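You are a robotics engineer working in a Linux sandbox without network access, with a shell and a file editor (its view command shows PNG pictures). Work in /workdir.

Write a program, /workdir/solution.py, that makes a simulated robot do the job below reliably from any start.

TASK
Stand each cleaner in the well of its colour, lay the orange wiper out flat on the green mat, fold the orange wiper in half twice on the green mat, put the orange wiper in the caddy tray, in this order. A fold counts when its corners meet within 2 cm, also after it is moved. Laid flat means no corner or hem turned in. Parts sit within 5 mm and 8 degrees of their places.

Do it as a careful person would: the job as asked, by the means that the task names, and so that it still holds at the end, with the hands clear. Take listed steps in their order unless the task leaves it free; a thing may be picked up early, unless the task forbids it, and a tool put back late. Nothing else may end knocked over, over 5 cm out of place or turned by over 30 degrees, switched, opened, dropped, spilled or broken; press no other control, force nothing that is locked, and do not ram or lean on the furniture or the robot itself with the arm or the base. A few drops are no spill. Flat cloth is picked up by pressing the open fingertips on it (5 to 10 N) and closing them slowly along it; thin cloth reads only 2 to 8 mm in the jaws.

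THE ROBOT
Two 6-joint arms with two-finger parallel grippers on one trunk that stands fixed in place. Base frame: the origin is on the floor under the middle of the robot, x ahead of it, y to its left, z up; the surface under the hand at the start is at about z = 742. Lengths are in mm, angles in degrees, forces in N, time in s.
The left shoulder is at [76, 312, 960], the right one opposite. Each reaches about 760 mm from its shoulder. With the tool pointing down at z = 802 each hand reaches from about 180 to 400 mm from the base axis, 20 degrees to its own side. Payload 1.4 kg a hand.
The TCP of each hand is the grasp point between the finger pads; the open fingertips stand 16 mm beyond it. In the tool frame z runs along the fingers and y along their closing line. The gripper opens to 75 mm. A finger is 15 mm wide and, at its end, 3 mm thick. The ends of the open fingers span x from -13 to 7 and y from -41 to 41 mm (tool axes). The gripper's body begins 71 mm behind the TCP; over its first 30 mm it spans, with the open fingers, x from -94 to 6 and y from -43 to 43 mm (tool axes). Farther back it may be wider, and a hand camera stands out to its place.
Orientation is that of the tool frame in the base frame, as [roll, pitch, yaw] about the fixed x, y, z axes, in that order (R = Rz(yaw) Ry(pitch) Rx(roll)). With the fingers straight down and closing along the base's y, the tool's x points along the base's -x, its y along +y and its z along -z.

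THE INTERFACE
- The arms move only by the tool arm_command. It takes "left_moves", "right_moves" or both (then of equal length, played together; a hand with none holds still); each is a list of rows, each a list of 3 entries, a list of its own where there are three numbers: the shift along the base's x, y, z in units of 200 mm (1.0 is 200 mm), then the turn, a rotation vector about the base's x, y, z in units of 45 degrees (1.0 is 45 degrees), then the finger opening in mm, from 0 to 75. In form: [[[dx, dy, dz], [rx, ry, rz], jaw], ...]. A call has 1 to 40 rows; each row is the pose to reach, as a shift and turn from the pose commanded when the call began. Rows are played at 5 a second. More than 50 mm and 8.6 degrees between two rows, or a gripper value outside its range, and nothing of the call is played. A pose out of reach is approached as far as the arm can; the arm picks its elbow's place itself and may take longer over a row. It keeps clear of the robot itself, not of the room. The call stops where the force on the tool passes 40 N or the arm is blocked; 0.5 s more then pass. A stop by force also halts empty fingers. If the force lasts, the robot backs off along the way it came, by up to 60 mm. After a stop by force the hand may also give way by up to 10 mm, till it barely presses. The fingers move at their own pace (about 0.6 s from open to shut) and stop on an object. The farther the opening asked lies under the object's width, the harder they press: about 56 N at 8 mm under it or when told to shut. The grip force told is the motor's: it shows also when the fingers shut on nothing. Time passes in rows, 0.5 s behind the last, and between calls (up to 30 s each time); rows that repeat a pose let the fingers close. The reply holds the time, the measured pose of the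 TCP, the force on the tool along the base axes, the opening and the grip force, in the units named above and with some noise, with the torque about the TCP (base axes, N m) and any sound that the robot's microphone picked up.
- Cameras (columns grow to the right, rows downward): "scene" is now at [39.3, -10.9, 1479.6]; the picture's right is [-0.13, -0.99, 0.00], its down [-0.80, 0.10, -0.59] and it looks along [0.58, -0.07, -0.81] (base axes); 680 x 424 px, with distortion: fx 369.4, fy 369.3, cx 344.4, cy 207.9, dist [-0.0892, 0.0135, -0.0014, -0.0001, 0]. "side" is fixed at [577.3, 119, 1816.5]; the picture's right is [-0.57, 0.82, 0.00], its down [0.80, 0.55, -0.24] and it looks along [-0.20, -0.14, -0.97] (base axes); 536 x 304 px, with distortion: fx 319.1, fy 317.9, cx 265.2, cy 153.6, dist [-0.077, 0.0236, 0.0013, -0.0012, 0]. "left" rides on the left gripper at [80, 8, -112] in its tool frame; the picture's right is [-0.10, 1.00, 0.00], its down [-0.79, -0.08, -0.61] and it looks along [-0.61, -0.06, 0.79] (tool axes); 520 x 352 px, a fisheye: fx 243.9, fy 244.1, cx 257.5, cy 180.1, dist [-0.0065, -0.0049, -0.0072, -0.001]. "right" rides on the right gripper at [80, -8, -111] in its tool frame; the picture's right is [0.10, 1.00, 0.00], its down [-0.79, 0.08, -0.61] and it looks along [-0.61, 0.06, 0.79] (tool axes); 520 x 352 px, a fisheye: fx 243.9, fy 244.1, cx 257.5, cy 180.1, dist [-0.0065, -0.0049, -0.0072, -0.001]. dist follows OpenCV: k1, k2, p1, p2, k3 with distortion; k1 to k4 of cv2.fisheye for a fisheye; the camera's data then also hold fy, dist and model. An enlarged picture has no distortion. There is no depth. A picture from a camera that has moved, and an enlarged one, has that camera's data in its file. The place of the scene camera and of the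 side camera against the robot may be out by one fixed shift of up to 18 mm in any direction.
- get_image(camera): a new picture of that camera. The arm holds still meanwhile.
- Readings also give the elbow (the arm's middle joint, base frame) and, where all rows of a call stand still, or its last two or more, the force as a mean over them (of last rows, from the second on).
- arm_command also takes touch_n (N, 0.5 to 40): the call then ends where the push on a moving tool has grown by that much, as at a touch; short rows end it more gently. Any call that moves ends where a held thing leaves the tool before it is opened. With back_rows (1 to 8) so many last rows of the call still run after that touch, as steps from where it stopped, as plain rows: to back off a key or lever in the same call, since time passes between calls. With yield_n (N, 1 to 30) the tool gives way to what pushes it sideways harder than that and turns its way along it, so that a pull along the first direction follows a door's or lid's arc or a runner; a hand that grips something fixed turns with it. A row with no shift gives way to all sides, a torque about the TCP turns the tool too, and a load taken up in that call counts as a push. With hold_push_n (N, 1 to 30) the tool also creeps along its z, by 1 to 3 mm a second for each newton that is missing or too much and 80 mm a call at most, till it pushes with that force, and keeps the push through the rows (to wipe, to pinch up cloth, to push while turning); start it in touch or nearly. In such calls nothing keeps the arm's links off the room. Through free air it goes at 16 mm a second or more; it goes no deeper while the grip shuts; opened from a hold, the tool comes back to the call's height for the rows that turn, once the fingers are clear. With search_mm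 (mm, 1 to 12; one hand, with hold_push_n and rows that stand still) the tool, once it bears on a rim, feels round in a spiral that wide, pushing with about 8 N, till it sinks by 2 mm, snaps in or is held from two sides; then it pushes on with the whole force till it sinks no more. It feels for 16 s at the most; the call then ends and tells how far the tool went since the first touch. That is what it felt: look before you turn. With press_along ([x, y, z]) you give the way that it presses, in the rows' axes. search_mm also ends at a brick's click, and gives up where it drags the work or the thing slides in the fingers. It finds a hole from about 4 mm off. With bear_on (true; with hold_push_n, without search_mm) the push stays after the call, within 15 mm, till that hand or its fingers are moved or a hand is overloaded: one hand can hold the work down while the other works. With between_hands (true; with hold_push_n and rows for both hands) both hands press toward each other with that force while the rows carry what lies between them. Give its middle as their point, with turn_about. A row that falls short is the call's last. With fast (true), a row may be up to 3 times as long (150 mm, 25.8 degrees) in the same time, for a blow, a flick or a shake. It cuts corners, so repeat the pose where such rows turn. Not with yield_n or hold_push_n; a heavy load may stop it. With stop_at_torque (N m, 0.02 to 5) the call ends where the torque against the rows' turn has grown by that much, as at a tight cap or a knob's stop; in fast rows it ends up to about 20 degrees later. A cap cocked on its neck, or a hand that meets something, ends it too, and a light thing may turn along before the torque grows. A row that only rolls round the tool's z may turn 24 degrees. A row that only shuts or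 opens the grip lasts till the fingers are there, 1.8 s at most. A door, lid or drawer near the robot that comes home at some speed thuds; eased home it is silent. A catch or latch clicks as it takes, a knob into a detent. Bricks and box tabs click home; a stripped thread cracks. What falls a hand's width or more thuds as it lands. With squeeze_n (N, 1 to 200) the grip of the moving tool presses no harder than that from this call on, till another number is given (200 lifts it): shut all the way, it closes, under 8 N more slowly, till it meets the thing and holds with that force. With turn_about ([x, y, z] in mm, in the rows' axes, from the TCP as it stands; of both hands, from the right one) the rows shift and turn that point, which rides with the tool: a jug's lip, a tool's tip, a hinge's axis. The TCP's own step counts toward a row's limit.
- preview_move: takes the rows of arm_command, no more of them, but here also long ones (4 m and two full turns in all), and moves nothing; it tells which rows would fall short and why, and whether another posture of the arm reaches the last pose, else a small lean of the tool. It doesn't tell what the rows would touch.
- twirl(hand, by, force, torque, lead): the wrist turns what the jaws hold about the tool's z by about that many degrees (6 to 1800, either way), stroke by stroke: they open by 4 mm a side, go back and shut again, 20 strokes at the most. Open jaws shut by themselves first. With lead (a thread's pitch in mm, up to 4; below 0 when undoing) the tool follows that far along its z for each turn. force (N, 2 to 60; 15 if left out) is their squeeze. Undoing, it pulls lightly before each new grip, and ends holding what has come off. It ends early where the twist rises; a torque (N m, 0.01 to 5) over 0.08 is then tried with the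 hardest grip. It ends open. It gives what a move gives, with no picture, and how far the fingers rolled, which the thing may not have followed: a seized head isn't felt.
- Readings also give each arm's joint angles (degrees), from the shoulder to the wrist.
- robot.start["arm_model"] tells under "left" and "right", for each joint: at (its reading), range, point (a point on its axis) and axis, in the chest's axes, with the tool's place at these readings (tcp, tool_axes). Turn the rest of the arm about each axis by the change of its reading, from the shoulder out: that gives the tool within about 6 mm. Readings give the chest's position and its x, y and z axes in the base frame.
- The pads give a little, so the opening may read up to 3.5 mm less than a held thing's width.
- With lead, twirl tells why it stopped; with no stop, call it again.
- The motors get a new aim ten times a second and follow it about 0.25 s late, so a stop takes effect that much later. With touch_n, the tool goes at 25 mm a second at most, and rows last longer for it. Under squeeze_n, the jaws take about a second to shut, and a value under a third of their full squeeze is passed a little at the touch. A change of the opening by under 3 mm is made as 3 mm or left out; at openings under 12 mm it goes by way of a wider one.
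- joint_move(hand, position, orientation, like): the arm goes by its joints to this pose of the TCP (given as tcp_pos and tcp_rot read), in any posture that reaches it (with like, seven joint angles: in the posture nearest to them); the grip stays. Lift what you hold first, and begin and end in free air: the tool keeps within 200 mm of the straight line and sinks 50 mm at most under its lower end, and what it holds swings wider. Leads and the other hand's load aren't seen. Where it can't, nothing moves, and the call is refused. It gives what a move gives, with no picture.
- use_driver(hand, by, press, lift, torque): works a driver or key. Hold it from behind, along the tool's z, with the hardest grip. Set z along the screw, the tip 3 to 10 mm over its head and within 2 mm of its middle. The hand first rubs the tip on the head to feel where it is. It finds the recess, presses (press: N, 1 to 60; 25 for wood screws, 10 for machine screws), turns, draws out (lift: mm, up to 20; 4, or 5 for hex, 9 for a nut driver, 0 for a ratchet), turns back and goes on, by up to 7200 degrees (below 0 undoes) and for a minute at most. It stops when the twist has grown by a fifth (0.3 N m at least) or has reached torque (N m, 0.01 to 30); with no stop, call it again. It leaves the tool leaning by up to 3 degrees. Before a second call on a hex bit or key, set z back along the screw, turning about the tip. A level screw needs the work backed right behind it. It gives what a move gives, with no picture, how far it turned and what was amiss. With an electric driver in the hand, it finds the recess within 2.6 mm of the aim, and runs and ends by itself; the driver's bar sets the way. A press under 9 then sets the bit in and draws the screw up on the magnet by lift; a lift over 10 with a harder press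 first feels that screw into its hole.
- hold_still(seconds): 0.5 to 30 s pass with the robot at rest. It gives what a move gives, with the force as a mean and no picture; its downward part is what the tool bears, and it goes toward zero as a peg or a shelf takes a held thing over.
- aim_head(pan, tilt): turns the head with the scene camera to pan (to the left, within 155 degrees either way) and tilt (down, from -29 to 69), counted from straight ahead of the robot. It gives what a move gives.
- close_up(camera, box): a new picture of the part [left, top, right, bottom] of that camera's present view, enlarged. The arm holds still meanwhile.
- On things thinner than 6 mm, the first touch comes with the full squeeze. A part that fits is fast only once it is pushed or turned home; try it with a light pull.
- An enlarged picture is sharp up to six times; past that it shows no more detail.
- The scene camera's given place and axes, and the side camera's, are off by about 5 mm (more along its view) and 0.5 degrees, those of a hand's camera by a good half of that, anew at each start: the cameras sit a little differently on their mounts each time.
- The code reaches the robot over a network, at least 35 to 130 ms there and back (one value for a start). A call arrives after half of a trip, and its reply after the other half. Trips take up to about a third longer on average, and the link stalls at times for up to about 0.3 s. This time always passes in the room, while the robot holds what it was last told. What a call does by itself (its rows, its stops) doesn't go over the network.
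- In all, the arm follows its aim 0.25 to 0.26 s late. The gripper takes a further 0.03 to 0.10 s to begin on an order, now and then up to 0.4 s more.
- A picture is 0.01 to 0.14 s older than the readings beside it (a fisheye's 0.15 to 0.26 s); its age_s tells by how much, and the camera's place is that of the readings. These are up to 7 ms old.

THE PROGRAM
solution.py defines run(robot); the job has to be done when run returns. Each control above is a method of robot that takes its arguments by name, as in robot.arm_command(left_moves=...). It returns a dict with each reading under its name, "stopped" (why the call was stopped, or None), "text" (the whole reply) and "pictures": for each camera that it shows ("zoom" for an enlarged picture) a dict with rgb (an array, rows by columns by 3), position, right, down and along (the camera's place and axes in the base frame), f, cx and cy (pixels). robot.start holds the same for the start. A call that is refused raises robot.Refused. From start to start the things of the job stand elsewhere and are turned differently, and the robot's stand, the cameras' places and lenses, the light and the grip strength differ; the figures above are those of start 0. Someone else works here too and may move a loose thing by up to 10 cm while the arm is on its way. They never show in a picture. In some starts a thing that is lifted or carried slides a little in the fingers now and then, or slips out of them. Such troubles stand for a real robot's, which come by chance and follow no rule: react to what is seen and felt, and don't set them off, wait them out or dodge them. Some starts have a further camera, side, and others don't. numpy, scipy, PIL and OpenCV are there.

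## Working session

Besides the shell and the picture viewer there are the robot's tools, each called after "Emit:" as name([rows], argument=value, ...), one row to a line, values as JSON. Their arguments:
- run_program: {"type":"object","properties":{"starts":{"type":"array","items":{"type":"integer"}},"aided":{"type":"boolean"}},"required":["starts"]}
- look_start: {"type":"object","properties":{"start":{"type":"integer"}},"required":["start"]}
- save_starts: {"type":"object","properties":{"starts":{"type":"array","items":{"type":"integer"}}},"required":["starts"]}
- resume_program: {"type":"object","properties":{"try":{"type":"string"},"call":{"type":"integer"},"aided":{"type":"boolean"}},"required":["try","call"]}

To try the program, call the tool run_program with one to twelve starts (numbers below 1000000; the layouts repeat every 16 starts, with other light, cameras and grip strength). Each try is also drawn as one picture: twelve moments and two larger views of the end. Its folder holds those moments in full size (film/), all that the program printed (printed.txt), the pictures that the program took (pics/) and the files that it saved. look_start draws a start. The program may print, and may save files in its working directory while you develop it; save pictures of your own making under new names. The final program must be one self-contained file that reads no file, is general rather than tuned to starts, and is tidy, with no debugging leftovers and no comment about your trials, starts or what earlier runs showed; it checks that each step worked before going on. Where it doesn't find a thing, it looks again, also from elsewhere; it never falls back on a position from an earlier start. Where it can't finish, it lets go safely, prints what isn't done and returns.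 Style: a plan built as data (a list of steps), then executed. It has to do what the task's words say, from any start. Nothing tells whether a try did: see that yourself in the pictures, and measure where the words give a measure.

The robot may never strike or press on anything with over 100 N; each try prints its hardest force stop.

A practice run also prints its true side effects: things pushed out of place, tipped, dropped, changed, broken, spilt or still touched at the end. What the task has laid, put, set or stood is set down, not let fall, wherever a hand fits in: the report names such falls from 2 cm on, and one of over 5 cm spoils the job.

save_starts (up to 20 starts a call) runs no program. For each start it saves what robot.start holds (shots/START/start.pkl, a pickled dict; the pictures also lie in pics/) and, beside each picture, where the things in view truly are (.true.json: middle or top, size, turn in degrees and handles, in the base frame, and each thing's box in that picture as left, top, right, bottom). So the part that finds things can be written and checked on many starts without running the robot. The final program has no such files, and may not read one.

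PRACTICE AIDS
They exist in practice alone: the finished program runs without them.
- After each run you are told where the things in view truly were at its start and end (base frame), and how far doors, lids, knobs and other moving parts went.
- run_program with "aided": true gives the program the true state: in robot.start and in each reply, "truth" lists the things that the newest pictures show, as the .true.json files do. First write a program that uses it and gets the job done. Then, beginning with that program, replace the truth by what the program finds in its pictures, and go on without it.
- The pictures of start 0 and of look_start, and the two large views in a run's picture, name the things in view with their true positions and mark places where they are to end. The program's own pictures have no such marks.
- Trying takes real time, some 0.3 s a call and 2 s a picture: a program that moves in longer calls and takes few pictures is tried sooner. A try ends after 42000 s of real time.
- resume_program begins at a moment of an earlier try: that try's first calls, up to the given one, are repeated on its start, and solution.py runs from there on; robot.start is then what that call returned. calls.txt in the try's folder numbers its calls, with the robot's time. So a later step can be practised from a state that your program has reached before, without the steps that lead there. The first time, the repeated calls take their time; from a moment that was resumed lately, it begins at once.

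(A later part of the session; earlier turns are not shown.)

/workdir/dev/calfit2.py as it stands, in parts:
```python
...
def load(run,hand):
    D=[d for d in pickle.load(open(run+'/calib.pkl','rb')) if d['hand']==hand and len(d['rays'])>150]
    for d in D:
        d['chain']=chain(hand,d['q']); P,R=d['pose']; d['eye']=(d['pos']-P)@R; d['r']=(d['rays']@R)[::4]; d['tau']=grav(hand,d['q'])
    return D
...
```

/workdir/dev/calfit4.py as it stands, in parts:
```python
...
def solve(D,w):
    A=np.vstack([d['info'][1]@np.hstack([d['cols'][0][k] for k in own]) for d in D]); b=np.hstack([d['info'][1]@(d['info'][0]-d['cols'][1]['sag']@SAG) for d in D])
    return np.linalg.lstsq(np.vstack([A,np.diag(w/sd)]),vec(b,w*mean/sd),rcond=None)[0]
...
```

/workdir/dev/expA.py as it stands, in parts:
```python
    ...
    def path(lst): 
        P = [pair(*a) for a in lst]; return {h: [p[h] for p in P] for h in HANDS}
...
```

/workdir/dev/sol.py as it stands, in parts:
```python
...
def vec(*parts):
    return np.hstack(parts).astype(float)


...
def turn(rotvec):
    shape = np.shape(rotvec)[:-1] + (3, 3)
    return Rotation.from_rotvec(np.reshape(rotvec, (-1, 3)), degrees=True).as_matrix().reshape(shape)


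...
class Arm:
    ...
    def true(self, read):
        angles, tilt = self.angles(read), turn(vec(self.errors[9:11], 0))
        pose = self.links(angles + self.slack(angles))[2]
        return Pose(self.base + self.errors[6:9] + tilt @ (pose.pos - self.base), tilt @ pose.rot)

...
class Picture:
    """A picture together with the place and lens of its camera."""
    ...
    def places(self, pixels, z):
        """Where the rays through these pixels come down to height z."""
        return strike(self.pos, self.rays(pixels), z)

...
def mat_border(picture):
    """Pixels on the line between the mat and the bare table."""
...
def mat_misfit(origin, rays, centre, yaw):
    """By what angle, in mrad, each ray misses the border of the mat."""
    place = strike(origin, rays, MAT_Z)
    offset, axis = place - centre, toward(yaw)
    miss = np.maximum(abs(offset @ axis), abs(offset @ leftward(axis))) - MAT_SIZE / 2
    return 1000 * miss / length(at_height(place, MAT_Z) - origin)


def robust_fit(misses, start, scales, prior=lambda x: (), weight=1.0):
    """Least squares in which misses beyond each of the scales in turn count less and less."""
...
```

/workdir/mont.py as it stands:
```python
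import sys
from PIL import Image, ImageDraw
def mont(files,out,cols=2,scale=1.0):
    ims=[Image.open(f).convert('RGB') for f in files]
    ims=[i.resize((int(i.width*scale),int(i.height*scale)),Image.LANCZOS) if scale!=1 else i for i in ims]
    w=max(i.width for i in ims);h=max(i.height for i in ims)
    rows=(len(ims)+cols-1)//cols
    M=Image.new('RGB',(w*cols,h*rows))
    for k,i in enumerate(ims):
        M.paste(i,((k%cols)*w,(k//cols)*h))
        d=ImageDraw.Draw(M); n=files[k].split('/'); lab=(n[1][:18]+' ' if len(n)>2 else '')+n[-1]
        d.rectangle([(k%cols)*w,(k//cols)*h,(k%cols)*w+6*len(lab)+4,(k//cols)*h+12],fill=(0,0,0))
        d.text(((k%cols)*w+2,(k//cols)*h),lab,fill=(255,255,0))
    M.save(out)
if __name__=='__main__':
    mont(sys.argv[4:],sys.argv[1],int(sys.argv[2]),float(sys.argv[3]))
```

View /workdir/v/m.png

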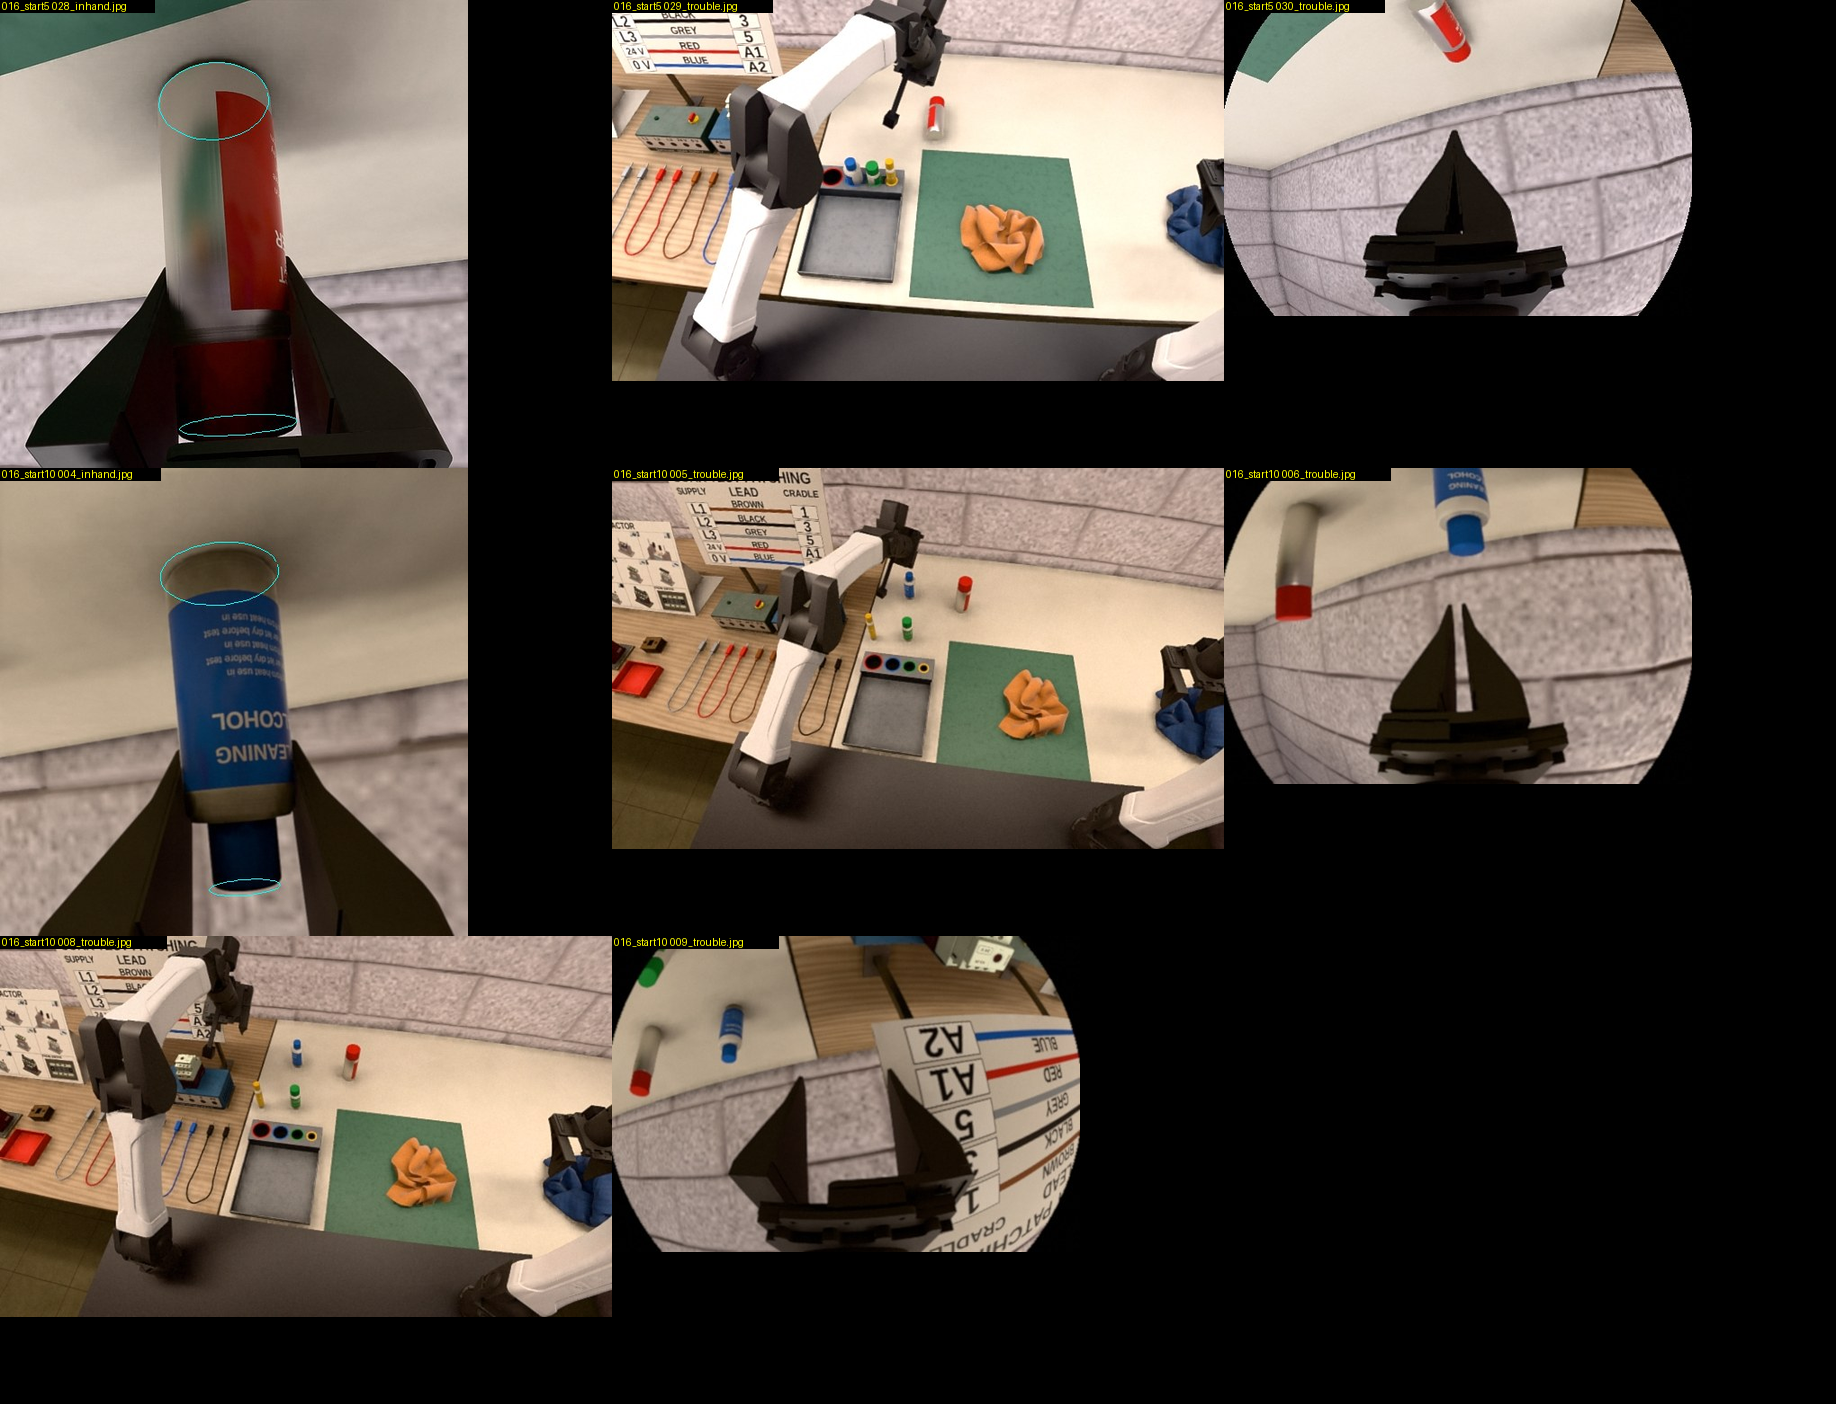

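```bash
cd /workdir && python - <<'E'
import json,glob
for s in (1,10,11):
    names={}
    for f in glob.glob(f'shots/{s}/pics/*.true.json'):
        for t in json.load(open(f))['things']: names[t['name']]=t
    print(s,[ (n,t.get('centre') or t.get('top'),t.get('size')) for n,t in names.items()])
E
ls shots/1/pics shots/10/pics; python mont.py v/m.png 2 1.4 shots/1/pics/000_scene.png shots/10/pics/000_scene.png shots/11/pics/000_scene.png shots/2/pics/000_scene.png
```

```text
1 [('contact cleaner can', [619.0, -45.0, 802.0], [44.0, 44.0, 125.0]), ('alcohol bottle', [634.0, 82.0, 790.0], [38.0, 38.0, 100.0]), ('swab tube', [627.0, -135.0, 785.0], [30.0, 30.0, 90.0]), ('grease pen', [486.0, 128.0, 795.0], [20.0, 20.0, 110.0]), ('orange wiper', [339.0, -208.0, 759.0], None), ('green mat', [360.0, -245.0, 742.0], [376.0, 376.0]), ('caddy tray', [294.0, 80.0, 744.0], [192.0, 192.0]), ('blue lead', [294.0, 383.0, 743.0], None), ('brown lead', [294.0, 485.0, 743.0], None), ('blue plug', [422.0, 359.0, 746.0], [13.0, 13.0, 58.0]), ('brown plug', [422.0, 509.0, 746.0], [13.0, 13.0, 58.0]), ('black lead', [294.0, 281.0, 743.0], None), ('black plug', [422.0, 257.0, 746.0], [13.0, 13.0, 58.0])]
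10 [('contact cleaner can', [686.0, -32.0, 802.0], [44.0, 44.0, 125.0]), ('alcohol bottle', [717.0, 133.0, 790.0], [38.0, 38.0, 100.0]), ('swab tube', [542.0, 122.0, 785.0], [30.0, 30.0, 90.0]), ('grease pen', [527.0, 226.0, 795.0], [20.0, 20.0, 110.0]), ('orange wiper', [358.0, -252.0, 759.0], None), ('green mat', [360.0, -195.0, 742.0], [376.0, 376.0]), ('caddy tray', [294.0, 130.0, 744.0], [192.0, 192.0]), ('blue lead', [294.0, 433.0, 743.0], None), ('brown lead', [294.0, 535.0, 743.0], None), ('black lead', [294.0, 331.0, 743.0], None), ('blue plug', [422.0, 409.0, 746.0], [13.0, 13.0, 58.0]), ('brown plug', [422.0, 559.0, 746.0], [13.0, 13.0, 58.0]), ('black plug', [422.0, 307.0, 746.0], [13.0, 13.0, 58.0])]
11 [('contact cleaner can', [611.0, 264.0, 802.0], [44.0, 44.0, 125.0]), ('alcohol bottle', [505.0, 226.0, 790.0], [38.0, 38.0, 100.0]), ('swab tube', [613.0, 140.0, 785.0], [30.0, 30.0, 90.0]), ('grease pen', [596.0, 347.0, 795.0], [20.0, 20.0, 110.0]), ('orange wiper', [417.0, -51.0, 760.0], None), ('green mat', [360.0, -45.0, 742.0], [376.0, 376.0]), ('caddy tray', [294.0, 280.0, 744.0], [192.0, 192.0]), ('black lead', [294.0, 481.0, 743.0], None), ('blue lead', [294.0, 583.0, 743.0], None), ('brown lead', [294.0, 685.0, 743.0], None), ('black plug', [422.0, 457.0, 746.0], [13.0, 13.0, 58.0]), ('blue plug', [422.0, 607.0, 746.0], [13.0, 13.0, 58.0]), ('brown plug', [422.0, 661.0, 746.0], [13.0, 13.0, 58.0]), ('cleaning caddy', [325.0, 280.0, 759.0], [200.0, 262.0, 38.0])]
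shots/1/pics:
000_left.json
000_left.png
000_left.true.json
000_right.json
000_right.png
000_right.true.json
000_scene.json
000_scene.png
000_scene.true.json
000_side.json
000_side.png
000_side.true.json

shots/10/pics:
000_left.json
000_left.png
000_left.true.json
000_right.json
000_right.png
000_right.true.json
000_scene.json
000_scene.png
000_scene.true.json
000_side.json
000_side.png
000_side.true.json
```

View /workdir/v/m.png

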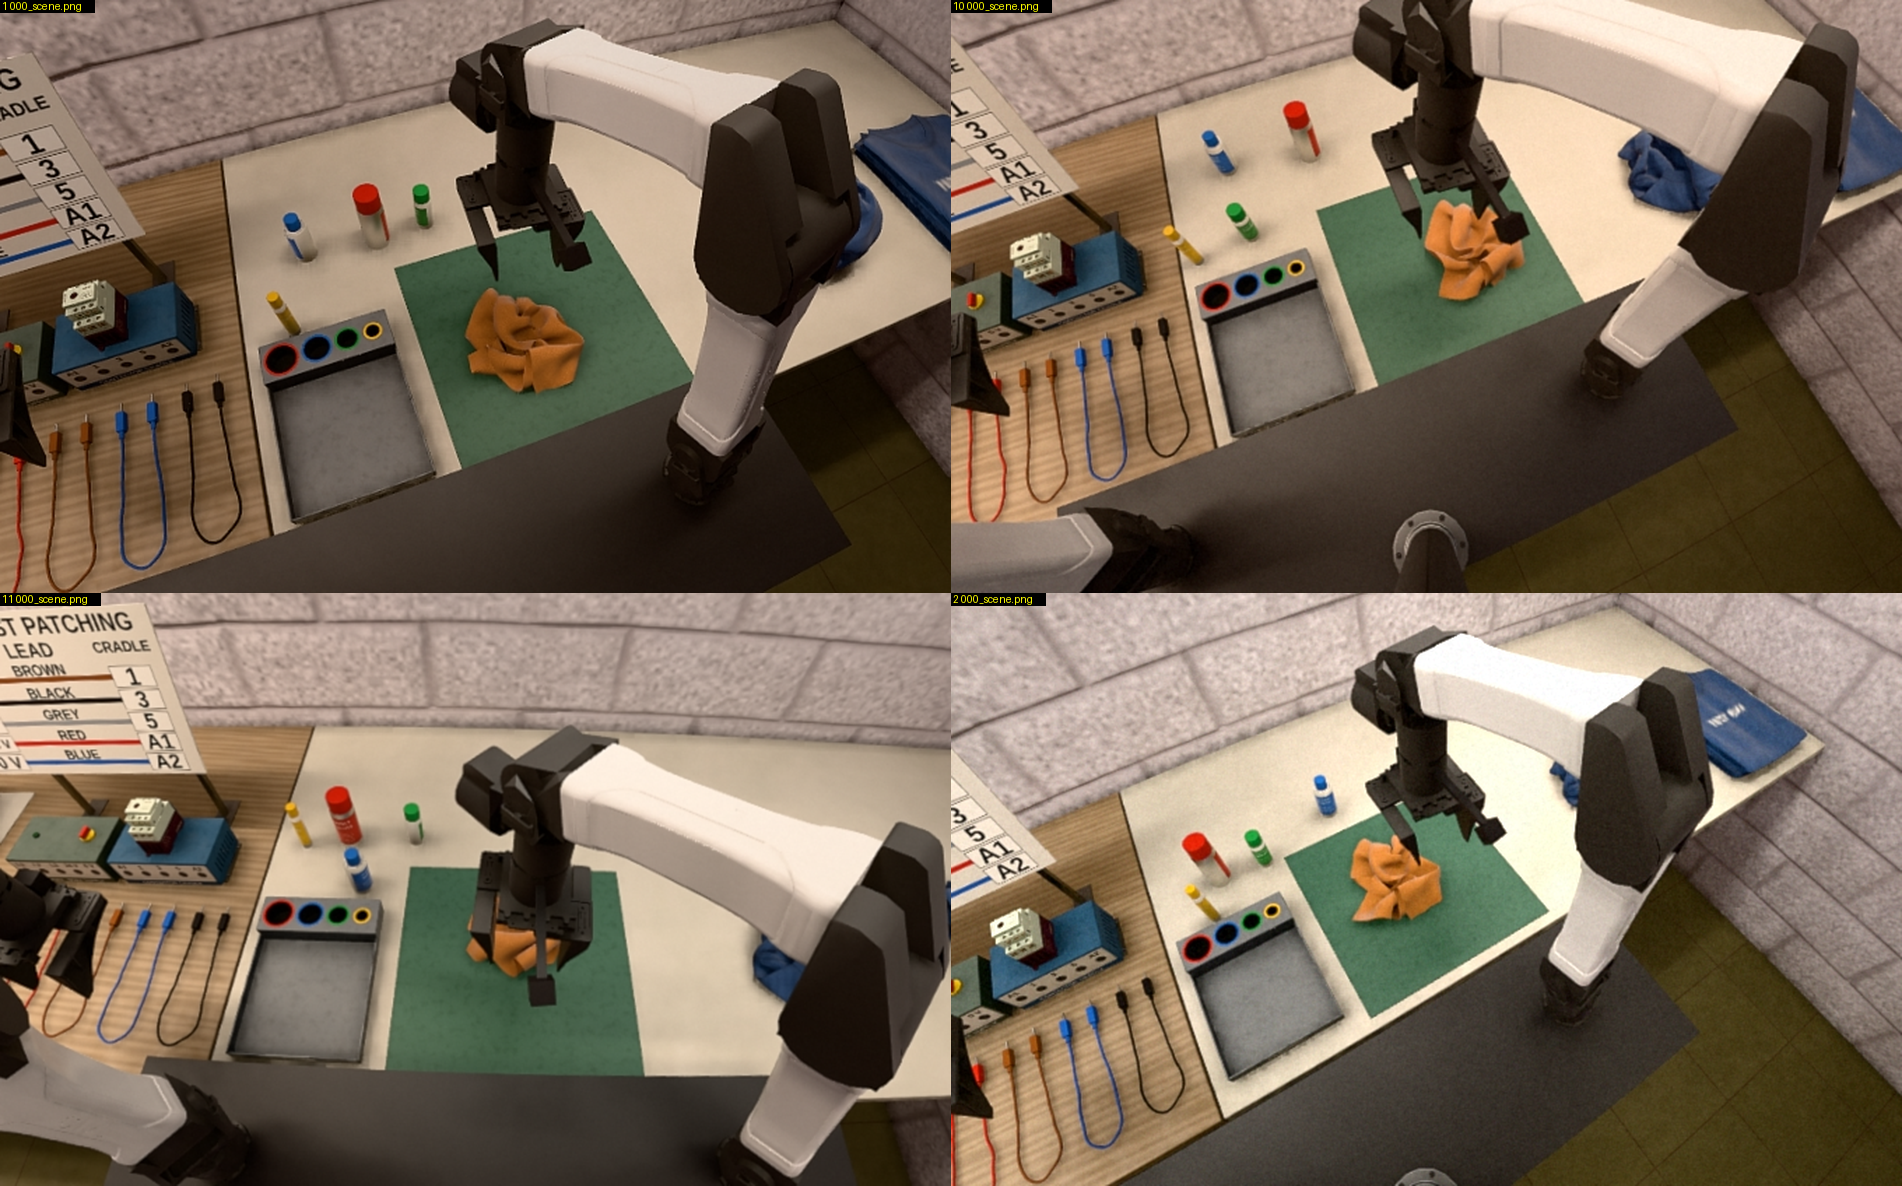

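```bash
cd /workdir && cat dev/common.py | head -40; python - <<'E'
import sys; sys.path.insert(0,'dev')
from sol import *
import pickle
np.set_printoptions(precision=0,suppress=True)
mats={1:(360,-245),10:(360,-195),11:(360,-45),2:(410,-245)}
off={1:(0,0),10:(951,0),11:(0,593),2:(951,593)}
P={}
for s in mats:
    p=Picture(pickle.load(open(f'shots/{s}/start.pkl','rb'))['pictures']['scene'])
    rays=p.rays(mat_border(p))
    def misses(x): return mat_misfit(p.pos+x[:3], rays@turn(x[3:]).T, vec(mats[s]),0)
    x=robust_fit(misses,np.zeros(6),(20,1.5),lambda x: vec(x[:3]/12,x[3:]*3))
    p.pos=p.pos+x[:3]-vec(mats[s],0); p.rot=turn(x[3:])@p.rot; P[s]=p
def tri(obs):
    A=np.zeros((3,3));b=np.zeros(3)
    for s,px in obs.items():
        r=P[s].rays((vec(px)-off[s])/1.4); M=np.eye(3)-np.outer(r,r); A+=M;b+=M@P[s].pos
    return np.linalg.solve(A,b)
print('chart low',tri({1:(145,234),10:(1079,192),11:(207,773),2:(1056,862)}))
print('chart top',tri({1:(37,54),11:(144,603)}))
print('box top near right',tri({1:(196,310),10:(1141,249),11:(230,845),2:(1122,925)}))
print('box top far right',tri({1:(178,283),10:(1121,229),11:(224,817),2:(1102,902)}))
print('contactor top',tri({1:(87,300),10:(1035,252),11:(148,815),2:(1017,930)}))
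print('table far left', P[11].places((vec(314,727)-off[11])/1.4,740), P[1].places(vec(222,160)/1.4,740), 'leg', P[11].places((vec(226,812)-off[11])/1.4,740))
print('folded shirt', P[2].places((vec(1735,775)-off[2])/1.4,750),P[2].places((vec(1680,740)-off[2])/1.4,750),P[2].places((vec(1710,672)-off[2])/1.4,750))
E
```

```text
def P3(bench, x, y, z): return at_height(bench.on_mat(x, y), MAT_Z + z)

def grab(w, choose, tag):
    for attempt in range(3):
        b = w.outline(tag); holds = choose(b, 6 * attempt)
        if w.pinch(holds): return b, holds
        LOG('MISS'); w.rig.move({h: shifted(w.rig.pose(h), -15 * UP) for h in holds}); w.let_go(*holds)
    raise Trouble('no grip ' + tag)

def stretch(w):
    rig = w.rig
    for _ in range(3):
        a = rig.tip('right'); way = unit(at_height(a - rig.tip('left'), 0))
        st = rig.stand({'right': [0] * 20}, hold_push_n=3, press_along=way.tolist())
        gap = length(rig.tip('right') - rig.tip('left')); LOG('stretch', length(rig.tip('right') - a), 'gap', gap); HAND('left'); HAND('right')
        if length(rig.tip('right') - a) < 40 or gap > 400: break
    return gap

def pair(w, lst, az=None, step=36):
    w.carry({h: [P3(w.bench, x, y + SIDE[h] * gap / 2, z) for x, y, gap, z in lst] for h in HANDS}, az, step)

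def hoist(w, x, y, z):
    rig, bench = w.rig, w.bench
    gap = length(rig.tip('left') - rig.tip('right')); now = (rig.tip('left') + rig.tip('right'))[:2] / 2
    az = {h: min((-90, 90), key=lambda a: abs(a - heading(-leftward(rig.pose(h).rot[:2, 1])))) for h in HANDS}
    az = {'left': -80, 'right': 80 if az['right'] > 0 else -80}
    w.carry({h: [at_height(rig.tip(h), MAT_Z + 130)] for h in HANDS})
    pair(w, [(x, y, gap - 10, z)], az)
    gap = stretch(w) - 6
    return gap

chart low [254. 526. 910.]
chart top [ 298.  508. 1176.]
box top near right [173. 496. 810.]
box top far right [212. 510. 836.]
contactor top [193. 628. 875.]
table far left [583. 460.] [580. 457.] leg [317. 586.]
folded shirt [-152. -807.] [   3. -782.] [  158. -1106.]
```

```bash
cd /workdir
for s in 0 1 2 3 5 8 9 10 11 12 14 15; do echo -n "$s: "; grep -c closer runs/016_start$s/dev.log | tr '\n' ' '; grep -E "^\[3[678] t..\] +closer" runs/016_start$s/dev.log | tr '\n' ' '; echo; done
python - <<'E'
import pickle,glob,cv2,numpy as np
for f in sorted(glob.glob('/workdir/runs/016_start*/my/*foot.pkl')):
    d=pickle.load(open(f,'rb')); rgb=cv2.imdecode(d['png'],1); v=rgb.max(-1)
    print(f[18:-9], rgb.shape, int(d['pic']['lens'][0,0]), np.percentile(v,[0.5,1.5,3,10,50,90]))
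E
```

```text
0: 6 
1: 4 
2: 6 
3: 4 
5: 7 
8: 7 
9: 5 
10: 5 
11: 7 
12: 9 
14: 4 
15: 7 
start0/my/007 (520, 520, 3) 1344 [  0.   0.   2.  15. 128. 181.]
start0/my/015 (520, 520, 3) 1137 [  0.   0.   1.  23. 149. 204.]
start1/my/007 (520, 520, 3) 1224 [  0.   0.   0.   5. 103. 173.]
start11/my/007 (520, 520, 3) 1311 [  0.   1.   2.  37.  94. 169.]
start11/my/015 (520, 520, 3) 1286 [  0.   0.   1.  23.  96. 144.]
start11/my/023 (520, 520, 3) 1346 [  0.   0.   3.  33. 107. 164.]
start12/my/007 (520, 520, 3) 1311 [  0.   0.   1.  55.  81. 144.]
start12/my/015 (520, 520, 3) 1245 [  0.   0.   1.   6.  90. 142.]
start12/my/023 (520, 520, 3) 1142 [  0.   0.   1.  18.  99. 136.]
start12/my/031 (520, 520, 3) 1336 [  0.   1.   8.  40.  81. 144.]
start14/my/007 (520, 520, 3) 1018 [  0.   0.   0.  18.  98. 215.]
start15/my/007 (520, 520, 3) 1344 [  0.   1.   2.  19. 107. 164.]
start15/my/015 (520, 520, 3) 1249 [  0.   0.   1.  86. 120. 198.]
start15/my/023 (520, 520, 3) 892 [  0.   0.   1.  46.  88. 196.]
start2/my/007 (520, 520, 3) 1064 [  0.   0.   1.  25.  88. 136.]
start2/my/015 (520, 520, 3) 1307 [  0.   0.   0.   2.  95. 236.]
start3/my/007 (520, 520, 3) 1289 [  0.   0.   1.  20. 119. 155.]
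start5/my/007 (520, 520, 3) 1260 [  0.   1.   2.  20. 112. 214.]
start5/my/015 (520, 520, 3) 1371 [  0.   0.   1.  24. 101. 184.]
start5/my/023 (520, 520, 3) 1176 [  0.   0.   1.  28. 136. 194.]
start8/my/007 (520, 520, 3) 1303 [  0.   0.   1.  18.  89. 161.]
start8/my/015 (520, 520, 3) 1361 [  0.   0.   1.  18.  79. 153.]
start8/my/023 (520, 520, 3) 1277 [  0.   0.   2.  74. 102. 160.]
start8/my/031 (520, 520, 3) 1019 [  0.   0.   1.  39.  83. 144.]
start9/my/007 (520, 520, 3) 1260 [  0.   0.   1.  18.  87. 135.]
start9/my/015 (520, 520, 3) 1302 [  0.   0.   0.   5. 113. 167.]
```

```bash
cd /workdir && cat dev/strip.py dev/plancheck.py dev/ed.py build.sh; cat dev/fake.py; cat /tmp/dry/t.py
```

```text
"""top-down strips of the outline pictures: strip.py run cols scale starts...  (one row a start)"""
import sys,glob,pickle; sys.path.insert(0,'/workdir/dev')
from sol import *
from PIL import Image
def loadshot(f):
    d=pickle.load(open(f,'rb')); p=Picture.__new__(Picture); p.__dict__.update(d['pic']); p.rgb=cv2.imdecode(d['png'],1); return p,d
def topdown(f,scale=.42,ext=(-210,220,-290,230)):
    p,d=loadshot(f); mat=d['extra']['mat']
    xs=np.arange(ext[1],ext[0],-1/scale); ys=np.arange(ext[3],ext[2],-1/scale); G=np.stack(np.meshgrid(xs,ys,indexing='ij'),-1)+mat
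    px=p.pixels(at_height(G,745.)).astype('f4'); im=cv2.remap(cv2.GaussianBlur(p.rgb,(0,0),.4/scale*.6),px[...,0],px[...,1],cv2.INTER_LINEAR)
    to=lambda q:(int(round((ext[3]-(q[1]-mat[1]))*scale)),int(round((ext[1]-(q[0]-mat[0]))*scale)))
    t=d['truth'].get('orange wiper')
    if t and 'green mat' in d['truth']:
        off=mat-d['truth']['green mat']['top'][:2]
        for i,c in enumerate(t['own_corners']): cv2.circle(im,to(vec(c[:2])+off),2,[(255,0,0),(0,0,255),(120,0,0),(0,200,255)][i],-1)
    for q in d['extra'].get('spots',[]): cv2.drawMarker(im,to(q),(0,0,0),cv2.MARKER_TILTED_CROSS,6,1)
    cv2.putText(im,f.split('/')[1].split('start')[1]+' '+f.split('/')[-1][4:-4]+(' %d%%'%(t['lies_open']*(100 if t['lies_open']<=1.01 else 1)) if t else ''),(2,11),0,.38,(0,0,0),1)
    return im,to,d
def shots(run,s): return [f for f in sorted(glob.glob(f'runs/{run}_start{s}/my/*.pkl')) if (pickle.load(open(f,'rb'))['extra'] or {}).get('mat') is not None]
def grid(rows,cols):
    blank=next(r for r in rows if r)[0]*0; out=[]
    for r in rows:
        r=r+[blank]*(-len(r)%cols); out+=[np.hstack(r[i:i+cols]) for i in range(0,len(r),cols)]
    Image.fromarray(np.vstack(out)).save('v/m.png')
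if __name__=='__main__':
    run=sys.argv[1]; a,b=map(int,sys.argv[2].split(':')); scale=float(sys.argv[3])
    starts=sys.argv[4:] or sorted((x.split('start')[1] for x in glob.glob(f'runs/{run}_start*')),key=int)
    rows=[[topdown(f,scale)[0] for f in shots(run,s)[a:b or None]] for s in starts]
    grid(rows,max(map(len,rows)))
import sys,time,json,glob; sys.path[:0]=['/workdir','/workdir/dev']
import solution as S
from solution import *
from fake import Fake
S.LOG=lambda *a:print('  ',*a) if a[0]=='order' else 0; S.SHOT=lambda *a,**k:0
for st in range(16):
    T={}
    for f in glob.glob(f'/workdir/shots/{st}/pics/*.true.json'):
        for t in json.load(open(f))['things']: T[t['name']]=t
    r=Fake(st); rig=Rig(r); bench=Bench(rig); bench.mat=vec(T['green mat']['top'][:2]); c=Caddy(bench)
    c.row=row=Row(vec(bench.on_mat(65,325),RIM_Z),0.)
    for name, (ahead, left, half, top) in c.SURROUNDINGS.items():
        bench.things[name] = Block(c.row.at(ahead, left)[:2], row.yaw, half, TABLE_Z, top)
    for k in CLEANERS:
        if k.name in T: c.rods[k]=Rod(vec(T[k.name]['centre'][:2],740+k.height),-UP)
    t=time.time(); print(st,len(c.rods),end='')
    try: c.choose()
    except Trouble as e: print(e)
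    if st==0: print(time.time()-t)
def sub(f,a,b):
    s=open(f).read(); assert s.count(a)==1,(f,a,s.count(a)); open(f,'w').write(s.replace(a,b))
def cut(f,start,end,new):
    s=open(f).read(); i=s.index(start); j=s.index(end,i) if end else len(s); open(f,'w').write(s[:i]+new+s[j:])
#!/bin/bash
# ./build.sh [extra files appended]  -> solution.py ; also dev/sol.py (sources only, importable)
cd /workdir; cat src/*.py > dev/sol.py; cat src/*.py "$@" > solution.py; python3 -c "import ast;ast.parse(open('solution.py').read())"
"""kinematic dry run of solution.py with a fake robot (no vision)"""
import sys,pickle,numpy as np,os
from scipy.spatial.transform import Rotation as Rt
class Fake:
    class Refused(Exception): pass
    def __init__(s,start): 
        s.start=pickle.load(open(f'/workdir/shots/{start}/start.pkl','rb')); s.s={k:v for k,v in s.start.items() if k!='pictures'}; s.check=None
    def arm_command(s,**k):
        for h in ('left','right'):
            rows=k.get(h+'_moves')
            if not rows: continue
            p0=np.array(s.s[h+'_tcp_pos']); R0=Rt.from_euler('xyz',s.s[h+'_tcp_rot'],degrees=True); p,R=p0,R0
            for d,r,j in rows:
                pn=p0+200*np.array(d); Rn=Rt.from_rotvec(45*np.array(r),degrees=True)*R0
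                if np.linalg.norm(pn-p)>50 or np.degrees((Rn*R.inv()).magnitude())>8.6: raise s.Refused('step')
                p,R=pn,Rn
                if s.check: s.check(h,p,R.as_matrix(),j)
            s.s[h+'_tcp_pos']=list(p); s.s[h+'_tcp_rot']=list(R.as_euler('xyz',degrees=True)); s.s[h+'_width']=max(j,2)
        s.s['t']+=.5+len(rows or k.get('left_moves'))/5
        return dict(s.s,stopped=None,text='')
    def __getattr__(s,n): return lambda **k: dict(s.s,stopped=None,text='',pictures=dict(s.start['pictures'],zoom=s.start['pictures']['scene']))
import sys,time; sys.path[:0]=['/workdir','/workdir/dev']
import solution as S, numpy as np, os
from fake import Fake
from solution import *
from scipy.spatial.distance import cdist
if os.path.exists('dev.log'): os.remove('dev.log')
for st,mat in ((2,(410,-245)),(1,(360,-245)),(11,(360,-45))):
    r=Fake(st); rig=Rig(r); bench=Bench(rig); bench.mat=vec(mat); w=Wiper(bench); S._DEV['rig']=rig
    bench.things.update(caddy=Block(bench.on_mat(-35, 325), 0, (131, 100), 740, 778), pen=Post(bench.on_mat(65, 250), 10, 854), shirt=Post(bench.on_mat(14, -521), 125, 820))
    def check(h,p,R,j):
        P=rig.arms[h].true(Pose(p,R)); room=rig.arms[h].room(P); c=clearance(P,gripper_points(j),bench.obstacles())
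        if room<2 or c<8: print('   ',h,tip_of(P).round(),'room',room.round(1),'clear',c.round(1))
    r.check=check
    S.setup=lambda robot:(rig,bench,w); S.MARK=lambda *a:0; S.TRUTH=lambda n:dict(lies_open=0,own_corners=[[400,0,743]]*4,top=[400,0,742]); S.SHOT=lambda *a,**k:0
    def poly(pts):
        pts=bench.mat+np.array(pts,float); return Outline(np.vstack([np.linspace(a,b,int(length(b-a)/2),endpoint=False) for a,b in zip(pts,np.roll(pts,-1,0))]))
    X=lambda x:x-mat[0]
    shapes=[poly([(0,-100),(120,-80),(110,40),(-20,30)]),poly([(X(360),-350),(X(450),-105),(X(365),-20),(X(280),-105)]),
      poly([(-150,190),(-150,-160),(-20,-200),(110,40)]),poly([(-150,-150),(150,-150),(150,150),(-150,150)])]
    def ol(tag):
        print(tag,round(r.s['t']))
        tag=tag.split()[0]
        if tag=='s9': raise KeyError
        return shapes[min(int(tag[1:]),3)]
    w.outline=ol
    t=time.time(); bench.park(*HANDS)
    try: run2(r)
    except KeyError: pass
    print('cpu',time.time()-t)
```

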